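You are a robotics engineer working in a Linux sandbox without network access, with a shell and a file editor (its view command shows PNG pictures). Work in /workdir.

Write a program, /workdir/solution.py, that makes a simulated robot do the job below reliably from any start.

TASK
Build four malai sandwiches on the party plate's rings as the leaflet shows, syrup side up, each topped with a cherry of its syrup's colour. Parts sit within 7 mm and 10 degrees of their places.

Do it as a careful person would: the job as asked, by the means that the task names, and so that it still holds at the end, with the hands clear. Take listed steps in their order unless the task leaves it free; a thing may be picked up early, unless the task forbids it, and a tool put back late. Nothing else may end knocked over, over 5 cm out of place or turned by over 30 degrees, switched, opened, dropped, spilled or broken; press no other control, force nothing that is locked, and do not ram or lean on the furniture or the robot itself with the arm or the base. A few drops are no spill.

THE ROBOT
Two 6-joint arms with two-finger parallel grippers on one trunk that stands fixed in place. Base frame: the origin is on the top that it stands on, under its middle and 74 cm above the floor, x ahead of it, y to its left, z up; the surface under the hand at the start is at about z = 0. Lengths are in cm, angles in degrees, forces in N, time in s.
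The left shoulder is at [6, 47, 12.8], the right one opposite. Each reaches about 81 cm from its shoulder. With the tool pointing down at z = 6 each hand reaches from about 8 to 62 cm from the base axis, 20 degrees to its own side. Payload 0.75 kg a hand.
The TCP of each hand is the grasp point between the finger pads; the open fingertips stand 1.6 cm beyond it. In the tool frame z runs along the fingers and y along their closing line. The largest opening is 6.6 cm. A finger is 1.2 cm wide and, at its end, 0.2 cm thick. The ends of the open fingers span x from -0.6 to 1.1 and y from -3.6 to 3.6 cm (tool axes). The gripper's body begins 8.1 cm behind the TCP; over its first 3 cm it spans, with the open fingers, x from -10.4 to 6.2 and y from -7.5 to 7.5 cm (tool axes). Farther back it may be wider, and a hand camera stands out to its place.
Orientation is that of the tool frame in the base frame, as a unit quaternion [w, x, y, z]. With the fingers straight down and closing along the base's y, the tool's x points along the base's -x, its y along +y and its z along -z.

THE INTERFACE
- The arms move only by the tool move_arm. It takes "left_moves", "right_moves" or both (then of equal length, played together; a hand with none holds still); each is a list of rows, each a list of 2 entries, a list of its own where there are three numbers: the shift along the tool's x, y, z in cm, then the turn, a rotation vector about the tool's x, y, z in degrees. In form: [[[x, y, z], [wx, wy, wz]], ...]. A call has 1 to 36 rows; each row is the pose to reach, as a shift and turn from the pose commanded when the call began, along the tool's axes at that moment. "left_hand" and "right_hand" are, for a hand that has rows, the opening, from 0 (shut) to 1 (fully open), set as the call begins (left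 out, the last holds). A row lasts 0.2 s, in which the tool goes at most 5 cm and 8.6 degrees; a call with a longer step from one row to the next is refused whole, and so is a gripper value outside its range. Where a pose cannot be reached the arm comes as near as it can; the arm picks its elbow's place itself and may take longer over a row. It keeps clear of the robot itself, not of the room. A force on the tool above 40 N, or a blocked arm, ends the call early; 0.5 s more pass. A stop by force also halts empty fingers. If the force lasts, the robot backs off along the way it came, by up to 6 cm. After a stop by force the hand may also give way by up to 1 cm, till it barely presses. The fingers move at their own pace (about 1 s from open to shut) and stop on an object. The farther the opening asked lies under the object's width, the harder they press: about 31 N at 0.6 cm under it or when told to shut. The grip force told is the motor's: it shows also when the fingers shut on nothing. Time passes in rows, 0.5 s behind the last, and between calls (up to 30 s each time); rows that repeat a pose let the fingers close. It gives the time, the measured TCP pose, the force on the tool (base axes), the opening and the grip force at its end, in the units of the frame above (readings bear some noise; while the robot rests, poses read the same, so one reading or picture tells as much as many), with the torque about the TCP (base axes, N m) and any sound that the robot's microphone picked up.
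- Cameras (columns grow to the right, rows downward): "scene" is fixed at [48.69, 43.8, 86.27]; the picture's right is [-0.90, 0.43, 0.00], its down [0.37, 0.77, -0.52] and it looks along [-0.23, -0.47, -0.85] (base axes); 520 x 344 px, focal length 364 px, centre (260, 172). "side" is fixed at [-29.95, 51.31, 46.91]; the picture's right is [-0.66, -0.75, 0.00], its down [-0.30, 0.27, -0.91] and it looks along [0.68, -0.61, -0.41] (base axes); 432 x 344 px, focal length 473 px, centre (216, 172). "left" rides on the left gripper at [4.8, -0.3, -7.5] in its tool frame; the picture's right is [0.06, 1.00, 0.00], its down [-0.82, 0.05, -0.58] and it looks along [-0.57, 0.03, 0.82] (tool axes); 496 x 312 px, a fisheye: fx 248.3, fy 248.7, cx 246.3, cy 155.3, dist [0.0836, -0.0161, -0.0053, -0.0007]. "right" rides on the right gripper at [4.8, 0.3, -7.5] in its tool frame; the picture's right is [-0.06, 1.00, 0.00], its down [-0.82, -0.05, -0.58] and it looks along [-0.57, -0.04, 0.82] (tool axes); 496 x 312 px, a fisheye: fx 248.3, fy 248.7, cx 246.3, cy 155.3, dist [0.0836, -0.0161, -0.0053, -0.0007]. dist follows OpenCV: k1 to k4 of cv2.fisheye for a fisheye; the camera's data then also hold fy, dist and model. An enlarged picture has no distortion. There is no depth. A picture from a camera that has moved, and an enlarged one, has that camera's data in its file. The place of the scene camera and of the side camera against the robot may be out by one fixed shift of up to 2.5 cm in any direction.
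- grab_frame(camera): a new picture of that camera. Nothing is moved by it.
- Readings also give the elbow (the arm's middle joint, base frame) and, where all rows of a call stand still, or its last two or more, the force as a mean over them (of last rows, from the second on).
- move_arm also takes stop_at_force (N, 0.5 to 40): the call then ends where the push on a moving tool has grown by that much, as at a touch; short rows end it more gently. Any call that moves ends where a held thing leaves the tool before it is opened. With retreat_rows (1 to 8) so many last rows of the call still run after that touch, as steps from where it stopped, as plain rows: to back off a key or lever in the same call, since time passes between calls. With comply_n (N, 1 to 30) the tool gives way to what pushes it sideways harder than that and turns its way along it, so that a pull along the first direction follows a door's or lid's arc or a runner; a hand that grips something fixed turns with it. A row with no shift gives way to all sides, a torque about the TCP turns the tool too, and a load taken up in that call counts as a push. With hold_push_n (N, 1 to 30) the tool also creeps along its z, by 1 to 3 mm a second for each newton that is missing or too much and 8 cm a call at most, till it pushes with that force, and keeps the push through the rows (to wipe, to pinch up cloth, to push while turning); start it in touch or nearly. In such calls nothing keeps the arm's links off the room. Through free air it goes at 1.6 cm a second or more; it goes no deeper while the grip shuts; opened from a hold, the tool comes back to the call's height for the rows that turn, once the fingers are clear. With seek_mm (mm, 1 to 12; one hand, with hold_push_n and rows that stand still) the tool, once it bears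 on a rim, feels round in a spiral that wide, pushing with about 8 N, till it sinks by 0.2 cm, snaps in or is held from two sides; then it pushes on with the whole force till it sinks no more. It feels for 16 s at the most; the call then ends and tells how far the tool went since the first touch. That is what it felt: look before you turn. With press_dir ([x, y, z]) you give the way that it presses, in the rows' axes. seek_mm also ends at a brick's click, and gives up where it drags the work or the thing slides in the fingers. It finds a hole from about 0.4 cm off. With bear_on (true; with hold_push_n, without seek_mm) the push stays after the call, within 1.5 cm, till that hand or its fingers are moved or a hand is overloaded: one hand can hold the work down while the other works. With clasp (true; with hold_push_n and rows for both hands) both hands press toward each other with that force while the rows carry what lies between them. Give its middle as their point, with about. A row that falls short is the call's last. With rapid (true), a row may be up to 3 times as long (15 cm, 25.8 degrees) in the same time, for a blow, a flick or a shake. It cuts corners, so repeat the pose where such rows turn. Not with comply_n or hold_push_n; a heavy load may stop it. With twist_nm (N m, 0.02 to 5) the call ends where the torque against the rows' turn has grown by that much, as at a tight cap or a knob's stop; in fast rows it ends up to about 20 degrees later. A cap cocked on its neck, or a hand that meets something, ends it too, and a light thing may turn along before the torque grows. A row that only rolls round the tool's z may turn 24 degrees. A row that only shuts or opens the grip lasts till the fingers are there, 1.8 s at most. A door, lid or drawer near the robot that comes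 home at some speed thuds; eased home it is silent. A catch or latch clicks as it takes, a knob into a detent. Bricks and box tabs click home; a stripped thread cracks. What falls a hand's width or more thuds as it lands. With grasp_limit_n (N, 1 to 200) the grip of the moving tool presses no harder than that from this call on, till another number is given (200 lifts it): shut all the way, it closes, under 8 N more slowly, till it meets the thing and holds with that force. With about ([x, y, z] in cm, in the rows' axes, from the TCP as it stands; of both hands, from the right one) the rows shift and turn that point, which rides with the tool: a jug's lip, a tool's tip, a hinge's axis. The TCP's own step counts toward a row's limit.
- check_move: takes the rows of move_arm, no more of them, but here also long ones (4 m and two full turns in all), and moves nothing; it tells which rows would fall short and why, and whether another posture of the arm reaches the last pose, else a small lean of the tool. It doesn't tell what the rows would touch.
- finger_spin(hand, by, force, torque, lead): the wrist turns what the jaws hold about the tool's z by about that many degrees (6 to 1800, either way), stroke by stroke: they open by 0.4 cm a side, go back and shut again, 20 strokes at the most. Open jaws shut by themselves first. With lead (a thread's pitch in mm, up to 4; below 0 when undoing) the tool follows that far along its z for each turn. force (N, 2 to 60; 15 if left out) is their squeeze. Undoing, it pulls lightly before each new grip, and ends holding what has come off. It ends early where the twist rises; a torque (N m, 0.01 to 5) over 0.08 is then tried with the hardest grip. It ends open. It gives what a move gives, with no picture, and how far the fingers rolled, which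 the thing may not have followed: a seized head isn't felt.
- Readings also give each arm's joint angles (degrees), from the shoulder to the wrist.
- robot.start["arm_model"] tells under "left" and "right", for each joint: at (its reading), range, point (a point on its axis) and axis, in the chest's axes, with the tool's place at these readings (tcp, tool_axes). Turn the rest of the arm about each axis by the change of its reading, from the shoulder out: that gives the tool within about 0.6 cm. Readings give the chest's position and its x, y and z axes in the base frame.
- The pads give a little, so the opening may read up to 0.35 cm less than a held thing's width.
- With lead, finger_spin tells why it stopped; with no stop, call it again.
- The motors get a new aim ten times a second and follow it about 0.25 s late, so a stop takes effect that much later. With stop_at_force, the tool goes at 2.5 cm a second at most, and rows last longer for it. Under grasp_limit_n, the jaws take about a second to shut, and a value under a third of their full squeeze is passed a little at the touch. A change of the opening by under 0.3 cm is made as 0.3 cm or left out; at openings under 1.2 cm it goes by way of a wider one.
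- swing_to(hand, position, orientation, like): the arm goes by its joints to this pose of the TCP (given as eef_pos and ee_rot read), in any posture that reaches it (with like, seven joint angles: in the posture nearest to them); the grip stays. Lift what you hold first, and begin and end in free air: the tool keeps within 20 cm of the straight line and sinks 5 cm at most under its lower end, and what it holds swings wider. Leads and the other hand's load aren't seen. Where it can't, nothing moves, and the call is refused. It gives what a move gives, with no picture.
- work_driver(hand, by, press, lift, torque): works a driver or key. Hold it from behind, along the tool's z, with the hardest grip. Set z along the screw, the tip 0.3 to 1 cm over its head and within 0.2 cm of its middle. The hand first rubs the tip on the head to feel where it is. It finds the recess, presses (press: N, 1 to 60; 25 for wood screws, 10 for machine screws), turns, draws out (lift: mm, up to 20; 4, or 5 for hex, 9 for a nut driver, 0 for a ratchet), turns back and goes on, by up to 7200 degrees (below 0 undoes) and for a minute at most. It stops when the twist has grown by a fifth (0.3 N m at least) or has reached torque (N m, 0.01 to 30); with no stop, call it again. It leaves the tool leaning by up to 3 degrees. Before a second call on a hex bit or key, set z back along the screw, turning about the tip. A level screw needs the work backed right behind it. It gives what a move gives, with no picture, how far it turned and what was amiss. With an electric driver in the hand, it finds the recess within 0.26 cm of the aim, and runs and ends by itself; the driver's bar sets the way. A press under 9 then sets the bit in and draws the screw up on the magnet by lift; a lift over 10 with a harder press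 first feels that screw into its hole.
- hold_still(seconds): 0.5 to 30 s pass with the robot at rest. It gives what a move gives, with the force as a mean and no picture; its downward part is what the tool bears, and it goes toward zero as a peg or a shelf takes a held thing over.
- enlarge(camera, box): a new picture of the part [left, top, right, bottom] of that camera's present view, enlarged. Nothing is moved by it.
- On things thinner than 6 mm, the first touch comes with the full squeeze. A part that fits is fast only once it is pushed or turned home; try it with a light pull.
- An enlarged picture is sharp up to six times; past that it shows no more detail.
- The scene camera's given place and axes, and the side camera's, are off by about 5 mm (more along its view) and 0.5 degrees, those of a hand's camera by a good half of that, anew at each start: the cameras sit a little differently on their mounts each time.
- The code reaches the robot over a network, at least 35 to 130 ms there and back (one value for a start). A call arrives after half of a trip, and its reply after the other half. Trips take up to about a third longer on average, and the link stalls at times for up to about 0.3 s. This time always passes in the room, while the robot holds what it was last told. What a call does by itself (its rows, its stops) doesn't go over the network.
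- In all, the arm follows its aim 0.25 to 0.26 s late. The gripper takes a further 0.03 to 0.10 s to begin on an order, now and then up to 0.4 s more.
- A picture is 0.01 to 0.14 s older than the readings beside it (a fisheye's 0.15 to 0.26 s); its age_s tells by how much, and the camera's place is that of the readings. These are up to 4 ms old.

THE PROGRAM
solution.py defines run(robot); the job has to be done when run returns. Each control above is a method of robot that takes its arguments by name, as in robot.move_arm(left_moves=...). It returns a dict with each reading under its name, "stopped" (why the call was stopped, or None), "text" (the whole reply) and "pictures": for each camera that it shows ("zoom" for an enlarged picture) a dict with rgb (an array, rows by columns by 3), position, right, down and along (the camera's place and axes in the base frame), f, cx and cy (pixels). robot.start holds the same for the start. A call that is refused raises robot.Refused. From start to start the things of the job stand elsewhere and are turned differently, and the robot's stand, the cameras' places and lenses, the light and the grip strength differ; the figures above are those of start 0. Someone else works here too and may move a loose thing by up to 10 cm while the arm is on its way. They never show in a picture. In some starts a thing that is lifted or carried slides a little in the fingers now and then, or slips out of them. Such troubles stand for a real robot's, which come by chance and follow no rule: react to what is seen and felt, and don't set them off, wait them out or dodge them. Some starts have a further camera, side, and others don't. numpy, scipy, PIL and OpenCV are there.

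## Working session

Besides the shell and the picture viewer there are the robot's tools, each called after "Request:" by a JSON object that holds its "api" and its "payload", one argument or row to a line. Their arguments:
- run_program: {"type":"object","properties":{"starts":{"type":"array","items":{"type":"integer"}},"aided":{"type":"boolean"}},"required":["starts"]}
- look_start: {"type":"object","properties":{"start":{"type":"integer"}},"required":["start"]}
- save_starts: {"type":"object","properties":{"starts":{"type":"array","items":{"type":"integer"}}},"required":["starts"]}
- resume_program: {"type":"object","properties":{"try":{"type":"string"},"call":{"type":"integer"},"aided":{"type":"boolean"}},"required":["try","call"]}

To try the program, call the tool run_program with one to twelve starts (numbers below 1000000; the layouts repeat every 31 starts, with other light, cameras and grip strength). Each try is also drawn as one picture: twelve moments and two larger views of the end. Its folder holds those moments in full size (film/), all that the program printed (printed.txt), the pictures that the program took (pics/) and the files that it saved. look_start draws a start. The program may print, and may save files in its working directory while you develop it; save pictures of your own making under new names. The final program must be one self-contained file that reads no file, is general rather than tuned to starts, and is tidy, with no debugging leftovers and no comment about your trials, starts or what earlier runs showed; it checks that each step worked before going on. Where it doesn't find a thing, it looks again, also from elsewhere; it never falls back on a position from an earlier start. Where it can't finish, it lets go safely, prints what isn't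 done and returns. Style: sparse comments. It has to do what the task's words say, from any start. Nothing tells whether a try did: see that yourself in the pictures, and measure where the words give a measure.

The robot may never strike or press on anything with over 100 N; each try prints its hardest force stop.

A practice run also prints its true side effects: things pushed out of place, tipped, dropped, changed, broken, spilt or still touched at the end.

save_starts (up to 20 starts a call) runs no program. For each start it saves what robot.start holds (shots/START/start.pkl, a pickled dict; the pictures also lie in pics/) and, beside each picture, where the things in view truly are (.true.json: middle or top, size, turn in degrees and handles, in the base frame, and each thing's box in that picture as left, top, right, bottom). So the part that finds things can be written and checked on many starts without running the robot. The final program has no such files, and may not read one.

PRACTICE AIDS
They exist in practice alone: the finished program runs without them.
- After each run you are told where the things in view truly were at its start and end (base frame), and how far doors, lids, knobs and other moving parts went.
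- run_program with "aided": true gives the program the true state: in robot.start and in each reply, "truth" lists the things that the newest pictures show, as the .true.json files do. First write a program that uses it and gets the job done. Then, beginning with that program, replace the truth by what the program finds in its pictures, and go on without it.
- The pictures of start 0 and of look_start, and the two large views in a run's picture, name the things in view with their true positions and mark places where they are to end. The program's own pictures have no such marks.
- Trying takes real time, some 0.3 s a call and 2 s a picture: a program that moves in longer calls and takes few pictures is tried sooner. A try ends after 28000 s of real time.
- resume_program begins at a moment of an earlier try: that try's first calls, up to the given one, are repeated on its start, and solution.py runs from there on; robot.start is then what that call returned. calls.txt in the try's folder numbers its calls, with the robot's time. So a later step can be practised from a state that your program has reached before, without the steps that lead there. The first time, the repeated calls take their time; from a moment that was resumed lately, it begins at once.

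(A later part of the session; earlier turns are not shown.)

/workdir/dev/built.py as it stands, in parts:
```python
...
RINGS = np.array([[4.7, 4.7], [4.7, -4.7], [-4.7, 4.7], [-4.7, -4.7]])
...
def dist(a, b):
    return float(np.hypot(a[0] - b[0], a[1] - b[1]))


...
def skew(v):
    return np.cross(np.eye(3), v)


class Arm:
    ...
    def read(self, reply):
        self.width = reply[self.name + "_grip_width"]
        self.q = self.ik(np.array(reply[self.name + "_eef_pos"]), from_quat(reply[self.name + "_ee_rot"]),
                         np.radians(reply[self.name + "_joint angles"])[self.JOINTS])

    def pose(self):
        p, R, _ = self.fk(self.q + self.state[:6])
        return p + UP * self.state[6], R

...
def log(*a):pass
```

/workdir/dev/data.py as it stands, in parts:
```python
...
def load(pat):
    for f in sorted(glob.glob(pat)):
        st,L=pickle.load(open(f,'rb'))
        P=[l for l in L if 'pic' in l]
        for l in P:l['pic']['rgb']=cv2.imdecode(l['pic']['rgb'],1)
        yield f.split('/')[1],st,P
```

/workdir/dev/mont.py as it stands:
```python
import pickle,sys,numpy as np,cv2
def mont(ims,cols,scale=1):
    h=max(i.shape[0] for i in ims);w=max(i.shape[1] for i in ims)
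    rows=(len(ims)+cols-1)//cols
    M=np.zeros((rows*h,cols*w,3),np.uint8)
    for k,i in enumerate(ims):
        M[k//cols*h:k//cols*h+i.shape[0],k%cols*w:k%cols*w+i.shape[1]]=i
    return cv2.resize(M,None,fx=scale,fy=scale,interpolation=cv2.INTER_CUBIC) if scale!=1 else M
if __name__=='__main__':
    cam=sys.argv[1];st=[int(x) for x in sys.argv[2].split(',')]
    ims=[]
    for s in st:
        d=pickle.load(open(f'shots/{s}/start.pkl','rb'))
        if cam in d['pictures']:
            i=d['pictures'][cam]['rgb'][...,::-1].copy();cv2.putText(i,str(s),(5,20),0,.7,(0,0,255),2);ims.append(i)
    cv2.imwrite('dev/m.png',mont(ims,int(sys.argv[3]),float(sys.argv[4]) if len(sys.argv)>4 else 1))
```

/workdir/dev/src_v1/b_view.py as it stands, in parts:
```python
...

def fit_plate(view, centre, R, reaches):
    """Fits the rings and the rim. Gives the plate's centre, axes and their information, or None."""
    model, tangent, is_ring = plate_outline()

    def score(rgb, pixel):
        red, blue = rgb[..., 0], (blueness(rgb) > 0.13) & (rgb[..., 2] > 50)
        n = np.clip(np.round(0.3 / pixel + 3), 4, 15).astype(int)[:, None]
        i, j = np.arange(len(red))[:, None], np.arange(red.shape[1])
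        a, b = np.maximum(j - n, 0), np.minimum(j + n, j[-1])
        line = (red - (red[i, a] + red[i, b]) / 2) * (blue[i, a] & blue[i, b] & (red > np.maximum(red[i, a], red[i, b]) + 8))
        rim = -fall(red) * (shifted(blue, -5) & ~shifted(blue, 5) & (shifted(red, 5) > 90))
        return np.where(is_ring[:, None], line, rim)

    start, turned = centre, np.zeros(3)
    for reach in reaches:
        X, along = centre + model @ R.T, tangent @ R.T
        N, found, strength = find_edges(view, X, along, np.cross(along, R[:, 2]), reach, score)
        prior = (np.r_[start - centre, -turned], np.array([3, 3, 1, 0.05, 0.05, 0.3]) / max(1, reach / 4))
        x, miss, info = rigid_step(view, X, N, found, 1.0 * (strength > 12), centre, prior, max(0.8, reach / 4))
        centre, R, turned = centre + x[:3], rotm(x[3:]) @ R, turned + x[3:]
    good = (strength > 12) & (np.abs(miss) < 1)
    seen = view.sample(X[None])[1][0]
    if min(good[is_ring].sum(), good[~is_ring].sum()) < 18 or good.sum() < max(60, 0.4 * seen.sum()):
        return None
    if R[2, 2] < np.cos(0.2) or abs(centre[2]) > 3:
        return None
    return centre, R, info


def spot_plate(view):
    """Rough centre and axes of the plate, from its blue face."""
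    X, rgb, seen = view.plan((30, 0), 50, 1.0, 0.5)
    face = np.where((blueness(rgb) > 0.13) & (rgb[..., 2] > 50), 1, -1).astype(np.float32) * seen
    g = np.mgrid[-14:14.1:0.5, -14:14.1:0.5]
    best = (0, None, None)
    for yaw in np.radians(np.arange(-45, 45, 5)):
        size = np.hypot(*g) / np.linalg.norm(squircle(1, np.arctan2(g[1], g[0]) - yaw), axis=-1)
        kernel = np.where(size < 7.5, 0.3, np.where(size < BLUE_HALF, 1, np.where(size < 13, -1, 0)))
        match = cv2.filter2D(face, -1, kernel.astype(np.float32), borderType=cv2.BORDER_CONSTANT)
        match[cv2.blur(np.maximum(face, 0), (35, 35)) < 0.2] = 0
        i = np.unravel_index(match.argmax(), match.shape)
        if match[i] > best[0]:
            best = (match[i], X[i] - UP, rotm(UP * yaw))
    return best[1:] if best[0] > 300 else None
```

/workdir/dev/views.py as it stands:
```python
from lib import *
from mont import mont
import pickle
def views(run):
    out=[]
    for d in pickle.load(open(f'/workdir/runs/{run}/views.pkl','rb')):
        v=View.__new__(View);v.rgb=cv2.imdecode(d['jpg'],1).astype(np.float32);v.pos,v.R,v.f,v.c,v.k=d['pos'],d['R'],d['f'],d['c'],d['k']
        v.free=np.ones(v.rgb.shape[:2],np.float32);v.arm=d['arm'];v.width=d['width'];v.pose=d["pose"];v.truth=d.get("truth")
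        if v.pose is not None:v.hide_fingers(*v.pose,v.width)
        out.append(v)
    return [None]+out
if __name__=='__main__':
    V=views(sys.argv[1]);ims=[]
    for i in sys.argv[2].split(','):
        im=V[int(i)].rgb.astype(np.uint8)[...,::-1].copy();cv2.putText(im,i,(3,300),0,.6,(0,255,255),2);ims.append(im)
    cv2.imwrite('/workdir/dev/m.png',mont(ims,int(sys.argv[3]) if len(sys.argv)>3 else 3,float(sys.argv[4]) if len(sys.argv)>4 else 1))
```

```bash
cd /workdir && cat dev/lib.py && cat > dev/p1.py <<'EOF'
# plate fit statistics in carry views
from views import *
import re,inspect,lib
src=open('src/b_view.py').read()
s=src[src.index('def fit_plate'):src.index('def spot_plate')]
s=s.replace("    if min(good[is_ring]","    return centre,R,info,good[is_ring].sum(),good[~is_ring].sum(),seen.sum()\n    if min(good[is_ring]").replace('def fit_plate','def fp')
exec(s)
rng=np.random.default_rng(0)
for run in sys.argv[1:]:
    V=views(run);L=open(f'runs/{run}/log.txt').read().split('\n')
    for l in L:
        m=re.match(r'\[(\d+)\]   carry',l)
        if not m:continue
        i=int(m[1]);v=V[i]
        # reference: next inspect view by the same arm
        j=next((int(re.match(r'\[(\d+)',x)[1]) for x in L if 'check' in x and int(re.match(r'\[(\d+)',x)[1])>i),None)
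        if j is None:continue
        r=spot_plate(V[j]); ref=r and fit_plate(V[j],*r,(30,20,12,6,3,2))
        if not ref:continue
        c,R,info,a,b,n=fp(v,ref[0]+np.r_[rng.uniform(-.3,.3,2),0],ref[1],(12,6,3,2))
        ring=min(RINGS,key=lambda r:dist(ref[0]+ref[1]@[*r,0],v.pose[0]))
        d=c+R@[*ring,1.5]-ref[0]-ref[1]@[*ring,1.5]
        lever=np.c_[np.eye(3),-skew(R@[*ring,1.5])]
        cov=lever@np.linalg.inv(info+np.diag(1/np.array([3,3,1,.05,.05,.3])**2))@lever.T
        if a+b<90 or min(a,b)<25 or a+b<.5*n: print(run,i,v.arm,'ring',a,'rim',b,'seen',n,'d',d,'sd',np.sqrt(np.diag(cov)))
EOF
python dev/p1.py 011_start28 011_start30 011_start1 011_start13 009_start31
```

```text
import glob,sys
sys.path.insert(0,'/workdir/dev')
src=''.join(open(f).read() for f in sorted(glob.glob('/workdir/src/*.py')))
open('/workdir/dev/built.py','w').write(src+'\ndef keep(*a):pass\ndef log(*a):pass\n')
from built import *
np.set_printoptions(precision=2,suppress=True,linewidth=220)
011_start28 21 left ring 37 rim 15 seen 107 d [ 0.05 -0.11  0.03] sd [0.02 0.02 0.02]
011_start28 22 left ring 33 rim 27 seen 106 d [ 0.02 -0.12  0.06] sd [0.03 0.03 0.03]
011_start28 26 left ring 48 rim 31 seen 127 d [0.03 0.01 0.06] sd [0.01 0.02 0.02]
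011_start28 42 right ring 33 rim 39 seen 116 d [-0.03 -0.07 -0.04] sd [0.02 0.02 0.03]
011_start28 43 right ring 44 rim 37 seen 121 d [-0.05 -0.07 -0.03] sd [0.01 0.02 0.02]
011_start28 52 right ring 20 rim 40 seen 100 d [-0.01 -0.01 -0.02] sd [0.02 0.02 0.02]
011_start28 53 right ring 27 rim 46 seen 113 d [-0.04 -0.04 -0.04] sd [0.02 0.02 0.02]
011_start28 74 right ring 16 rim 34 seen 95 d [0.02 0.01 0.02] sd [0.03 0.03 0.03]
011_start28 75 right ring 7 rim 38 seen 93 d [0.04 0.03 0.04] sd [0.13 0.06 0.13]
011_start28 76 right ring 5 rim 42 seen 93 d [0.04 0.05 0.03] sd [0.19 0.11 0.22]
011_start28 77 right ring 5 rim 41 seen 90 d [0.08 0.08 0.01] sd [0.2  0.14 0.27]
011_start28 82 right ring 16 rim 35 seen 108 d [-0.02 -0.01 -0.04] sd [0.02 0.02 0.02]
011_start28 83 right ring 11 rim 39 seen 100 d [-0.02 -0.03 -0.03] sd [0.03 0.03 0.03]
011_start28 84 right ring 7 rim 42 seen 100 d [-0.01 -0.02  0.03] sd [0.04 0.05 0.05]
011_start28 85 right ring 4 rim 44 seen 97 d [-0.   -0.01  0.03] sd [0.07 0.08 0.09]
011_start28 102 right ring 21 rim 39 seen 122 d [-0.   -0.03  0.03] sd [0.02 0.03 0.03]
011_start28 107 right ring 11 rim 37 seen 111 d [-0.01 -0.02 -0.01] sd [0.05 0.02 0.04]
011_start28 108 right ring 7 rim 40 seen 113 d [0.01 0.03 0.  ] sd [0.14 0.04 0.12]
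011_start28 109 right ring 7 rim 41 seen 111 d [ 0.02  0.01 -0.03] sd [0.15 0.04 0.14]
011_start28 110 right ring 6 rim 43 seen 113 d [ 0.03 -0.02 -0.01] sd [0.2  0.06 0.2 ]
011_start28 118 right ring 2 rim 48 seen 114 d [-0.   -0.06  0.02] sd [0.23 0.06 0.14]
011_start28 119 right ring 4 rim 45 seen 117 d [-0.   -0.06  0.04] sd [0.05 0.04 0.04]
011_start28 120 right ring 4 rim 41 seen 114 d [-0.01 -0.05  0.04] sd [0.07 0.04 0.06]
011_start28 121 right ring 3 rim 43 seen 112 d [ 0.03 -0.03  0.04] sd [0.28 0.06 0.27]
011_start28 127 right ring 14 rim 37 seen 111 d [-0.02 -0.01 -0.  ] sd [0.03 0.02 0.03]
011_start28 128 right ring 10 rim 38 seen 116 d [ 0.01 -0.    0.05] sd [0.04 0.03 0.04]
011_start28 129 right ring 7 rim 40 seen 111 d [-0.01 -0.02  0.06] sd [0.06 0.04 0.06]
011_start28 130 right ring 5 rim 43 seen 109 d [-0.01 -0.02  0.06] sd [0.22 0.07 0.23]
011_start28 134 left ring 18 rim 20 seen 116 d [0.02 0.01 0.02] sd [0.03 0.03 0.03]
011_start28 135 left ring 14 rim 37 seen 109 d [0.01 0.04 0.01] sd [0.03 0.05 0.04]
011_start28 136 left ring 10 rim 43 seen 106 d [ 0.04 -0.03 -0.01] sd [0.04 0.06 0.05]
011_start28 137 left ring 6 rim 41 seen 91 d [ 0.06 -0.04 -0.04] sd [0.11 0.27 0.23]
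011_start28 142 right ring 47 rim 39 seen 155 d [ 0.   -0.01  0.  ] sd [0.02 0.01 0.03]
011_start28 156 right ring 32 rim 43 seen 115 d [ 0.04 -0.07 -0.03] sd [0.02 0.02 0.02]
011_start28 175 left ring 38 rim 28 seen 120 d [ 0.14 -0.18  0.05] sd [0.02 0.02 0.03]
011_start28 179 right ring 39 rim 24 seen 114 d [ 0.07  0.05 -0.05] sd [0.03 0.02 0.04]
011_start28 180 right ring 48 rim 26 seen 125 d [ 0.05  0.04 -0.02] sd [0.02 0.02 0.03]
011_start30 46 right ring 38 rim 49 seen 125 d [-0.03 -0.   -0.03] sd [0.01 0.01 0.02]
011_start30 81 right ring 29 rim 47 seen 129 d [-0.03 -0.05  0.01] sd [0.02 0.02 0.02]
011_start30 82 right ring 25 rim 41 seen 115 d [-0.05 -0.02 -0.  ] sd [0.02 0.02 0.02]
011_start30 94 right ring 60 rim 28 seen 147 d [-0.07  0.04 -0.04] sd [0.02 0.01 0.03]
011_start1 21 left ring 53 rim 34 seen 122 d [-0.    0.03  0.01] sd [0.02 0.02 0.02]
011_start1 45 right ring 34 rim 49 seen 117 d [-0.02 -0.    0.03] sd [0.02 0.02 0.02]
011_start1 65 right ring 54 rim 33 seen 160 d [ 0.07 -0.03  0.  ] sd [0.02 0.01 0.03]
011_start1 104 left ring 50 rim 38 seen 150 d [-0.03 -0.03  0.  ] sd [0.02 0.01 0.03]
011_start13 21 left ring 54 rim 34 seen 123 d [0.04 0.02 0.02] sd [0.01 0.02 0.02]
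011_start13 41 right ring 51 rim 32 seen 122 d [ 0.02 -0.01 -0.  ] sd [0.01 0.02 0.02]
011_start13 50 right ring 28 rim 48 seen 118 d [ 0.01 -0.06  0.01] sd [0.02 0.02 0.02]
009_start31 21 left ring 39 rim 38 seen 108 d [-0.06  0.01  0.02] sd [0.02 0.02 0.02]
009_start31 25 left ring 58 rim 28 seen 133 d [-0.06 -0.06  0.03] sd [0.01 0.02 0.02]
009_start31 46 right ring 34 rim 51 seen 127 d [-0.04 -0.05  0.  ] sd [0.02 0.02 0.02]
009_start31 80 left ring 45 rim 31 seen 159 d [-0.1   0.01  0.07] sd [0.02 0.02 0.03]
009_start31 135 left ring 47 rim 29 seen 137 d [-0.07 -0.02  0.03] sd [0.02 0.02 0.03]
009_start31 144 right ring 58 rim 27 seen 142 d [ 0.01 -0.02  0.  ] sd [0.02 0.01 0.03]
```

```bash
cd /workdir && grep -n -B6 -A3 '!!' runs/011_start1/log.txt | cut -c1-330 | tail -40; grep 'parts' runs/011_start1/log.txt | cut -c1-900
```

```text
144-[102]   hover left [-55.46  10.  ] ('red cherry', array([29.94, 12.43,  0.4 ]))
145-[103]   low [-55.31  10.  ] crowd 0.00 [29.87 12.48  0.4 ] [-0.07  0.05 -0.  ] 1.00 Tabs [-0.33 -0.02 -0.  ]
146-[103]   grip [ 0.03  0.16 -0.14] 1.86 4.6
147-[104]   carry [-59.99] slid [-0.09  0.03  0.07] 0.55 plate True [-0.19 -0.18 -0.02] Trel [ 0.04  0.02 -0.1 ]
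148-[104]   down [-0.03  0.08 -0.22] 1.86
149-[105]   check red cherry 0 [-0.06 -0.11 -0.  ] 1.00 True Trel [-0.    0.03  0.01] TRUE off [-0.03 -0.16  3.7 ] plate [30.  -7.1] -88.0
150:[126]    !! clock: 659.7
151-left_eef_pos: [26.17, 33.84, 14.25]
152-left_ee_rot: [0.012, 0.139, 0.99, -0.003]
153-left_contact_force: [-1.2, 0.2, -1.0]
[18] parts [('cheese', 34.4, -43.8, 0.4), ('cheese', 34.2, -35.0, 0.4), ('bread', 43.0, -43.7, 0.4), ('bread', 42.9, -34.9, 0.4), ('red cherry', 38.4, -28.0, 0.4), ('cheese', 23.1, -42.4, 0.4), ('cheese', 13.4, -29.1, 0.4), ('green cherry', 29.2, -28.1, 0.4), ('green', 34.6, 28.2, 0.4), ('red', 34.9, 19.6, 0.4), ('red cherry', 30.0, 12.6, 0.4), ('green cherry', 39.1, 12.7, 0.4), ('green', 26.2, 19.3, 0.4), ('red', 26.1, 28.0, 0.4), ('bread', 43.1, 28.3, 0.4), ('bread', 43.3, 19.7, 0.4)] plate [29.53 -7.2  -0.01]
```

```bash
cd /workdir && grep -n 'cherry' runs/011_start1/log.txt | cut -c1-260 | tail -42; sed -n 150,175p runs/011_start1/log.txt | cut -c1-200
```

```text
3:[18] parts [('cheese', 34.4, -43.8, 0.4), ('cheese', 34.2, -35.0, 0.4), ('bread', 43.0, -43.7, 0.4), ('bread', 42.9, -34.9, 0.4), ('red cherry', 38.4, -28.0, 0.4), ('cheese', 23.1, -42.4, 0.4), ('cheese', 13.4, -29.1, 0.4), ('green cherry', 29.2, -28.1, 0.4)
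103:[78] MOVE left green cherry [38.92 12.5   0.4 ] to 2 True
104:[79]   hover left [-46.35  10.  ] ('green cherry', array([38.91, 12.63,  0.4 ]))
109:[82]   check green cherry 2 [-0.03 -0.11 -0.  ] 1.00 True Trel [ 0.04 -0.04  0.01] TRUE off [-0.04 -0.03  3.7 ] plate [30.  -7.1] -88.0
110:[82] MOVE right red cherry [ 38.31 -27.69   0.4 ] to 3 True
111:[83]   hover right [30.86 10.  ] ('red cherry', array([ 38.25, -27.98,   0.4 ]))
117:[86]   check red cherry 3 [-0.   -0.07 -0.  ] 0.81 True Trel [-0.01  0.04  0.01] TRUE off [-0.07 -0.04  3.7 ] plate [30.  -7.1] -88.0
118:[86] MOVE right green cherry [ 29.21 -27.78   0.4 ] to 1 True
119:[87]   hover right [39.63 10.  ] ('green cherry', array([ 29.24, -27.92,   0.4 ]))
122:[89]   around [ 29.32 -27.88   0.07] [('green cherry', array([ 29.32, -27.88,   0.07]))]
123:[89] MOVE right green cherry [ 29.32 -27.88   0.07] to 1 True
124:[90]   hover right [39.36 10.  ] ('green cherry', array([ 29.15, -27.76,   0.4 ]))
127:[92]   around [ 29.24 -27.65   0.09] [('green cherry', array([ 29.24, -27.65,   0.09]))]
128:[92] MOVE right green cherry [ 29.24 -27.65   0.09] to 1 True
129:[93]   hover right [39.8 10. ] ('green cherry', array([ 29.08, -27.79,   0.4 ]))
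132:[95]   around [ 29.17 -27.83   0.07] [('green cherry', array([ 29.17, -27.83,   0.07]))]
133:[95] MOVE right green cherry [ 29.17 -27.83   0.07] to 1 True
134:[96]   hover right [39.61 10.  ] ('green cherry', array([ 29.13, -27.84,   0.4 ]))
137:[98]   around [ 29.08 -27.65  -0.02] [('green cherry', array([ 29.08, -27.65,  -0.02]))]
138:[98] MOVE right green cherry [ 29.08 -27.65  -0.02] to 1 True
139:[99]   hover right [40. 10.] ('green cherry', array([ 28.78, -27.83,   0.4 ]))
142:[101]   around [ 28.84 -27.91   0.13] [('green cherry', array([ 28.84, -27.91,   0.13]))]
143:[101] MOVE left red cherry [29.83 12.39  0.4 ] to 0 True
144:[102]   hover left [-55.46  10.  ] ('red cherry', array([29.94, 12.43,  0.4 ]))
149:[105]   check red cherry 0 [-0.06 -0.11 -0.  ] 1.00 True Trel [-0.    0.03  0.01] TRUE off [-0.03 -0.16  3.7 ] plate [30.  -7.1] -88.0
[126]    !! clock: 659.7
left_eef_pos: [26.17, 33.84, 14.25]
left_ee_rot: [0.012, 0.139, 0.99, -0.003]
left_contact_force: [-1.2, 0.2, -1.0]
left_wrist_torque: [-0.07, -0.04, 0.01]
left_grip_width: 6.57
left_grip_force: 0.0
left_joint angles: [33.4, -20.8, 0.0, 127.8, -0.3, 71.7, 17.5]
left_elbow: [1.71, 49.79, 42.98]
right_eef_pos: [13.28, -41.55, 17.98]
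right_ee_rot: [0.045, 0.032, 0.998, -0.01]
right_contact_force: [0.0, 1.1,
[126] Traceback (most recent call last):
  File "solution.py", line 1063, in run
    _run(Proxy(robot))
    ~~~~^^^^^^^^^^^^^^
  File "solution.py", line 1020, in run
    Job(robot).run()
    ~~~~~~~~~~~~~~^^
  File "solution.py", line 1006, in run
    move = self.next_move(layer) or self.search(layer)
                                    ~~~~~~~~~~~^^^^^^^
  File "solution.py", line 979, in search
    self.look_at(arm, mine.pop(0), away, 0.4)
    ~~~~~~~~~~~~^^^^^^^^^^^^^^^^^^^^^^^^^^^^^
  File "solution.py", line 711, in look_at
```

```bash
cd /workdir && tail -5 runs/011_start1/calls.txt | cut -c1-400; tail -3 runs/011_start1/log.txt; python - <<'EOF'
import pickle,numpy as np
np.set_printoptions(precision=1,suppress=True,linewidth=200)
M=pickle.load(open('runs/011_start1/moves.pkl','rb'))
V=pickle.load(open('runs/011_start1/views.pkl','rb'))
for v in V[104:]:print(v['arm'],v['pose'][0],np.degrees([np.arctan2(-v['pose'][1][0,1],v['pose'][1][1,1]),np.arcsin(-v['pose'][1][2,0])]))
for m in M[-3:]:print(m[0],np.degrees(m[1]),np.degrees(m[2]))
EOF
grep -n -A22 '!!' runs/011_start16/log.txt runs/011_start13/log.txt runs/009_start0/log.txt | grep -E 'right_eef|blocked|Blocked' | cut -c1-200 | head
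```

```text
410 654.3 s move_arm
411 654.4 s grab_frame
412 657.1 s move_arm
413 657.1 s grab_frame
414 659.7 s move_arm
    raise Blocked(reply["stopped"] or "out of reach")
<run_path>.Blocked: stopped in row 10 (right hand): the arm was blocked (upper arm on something outside); the commanded pose is now the measured one

left [30.8 -0.3 14.1] [-62.4   2.9]
left [25.9  9.8 17.9] [-61.9   3.2]
left [25.3 23.5 18. ] [-51.1   3.5]
left [24.2 36.2 17.9] [-30.5   3.6]
left [15.5 31.5 17.9] [-58.1 -20.2]
left [13.4 21.8 18.2] [-73.8  -5. ]
left [13.1 10.4 17.8] [-79.    2.8]
left [13.5 -3.5 17.9] [-81.6   3.1]
left [25.6 -1.9 17.1] [-67.8  10.1]
left [37.6 -1.2 16.7] [-56.8  15. ]
left [39.   9.2 17.7] [-49.1   2.8]
left [38.4 22.7 17.8] [-37.2   3. ]
left [37.8 35.5 17.8] [-19.9   3.2]
right [ 24.1 -38.   17.8] [26.4  2.9]
right [ 15.8 -33.7  18.1] [ 53.7 -20.3]
right [ 13.5 -23.8  18.2] [72.2 -5.1]
right [ 25.1 -25.3  17.9] [48.6  3.1]
right [ 38.4 -24.6  17.8] [34.9  3.2]
right [ 37.8 -37.3  17.7] [17.3  3. ]
right [ 37.6 -49.6  17.8] [-4.5  2.9]
right [ 23.6 -49.4  17.8] [-7.6  3. ]
right [  9.8 -48.4  17.7] [-20.5   3.4]
right [ 18.   -5.8 106.5  -2.4  75.9  -3.5] [ -3.8  -8.7 109.5  -2.3  75.7  -3.3]
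right [ -3.9  -8.7 109.4  -2.2  75.9  -3.6] [ -6.9 -36.4 131.4  -2.3  81.4  -3.3]
right [ -6.8 -36.4 131.5  -2.4  81.4  -3.4] [-19.7 -68.1 141.8  -2.3 102.8  -3.3]
runs/011_start16/log.txt-155-right_eef_pos: [12.88, -42.98, 17.72]
```

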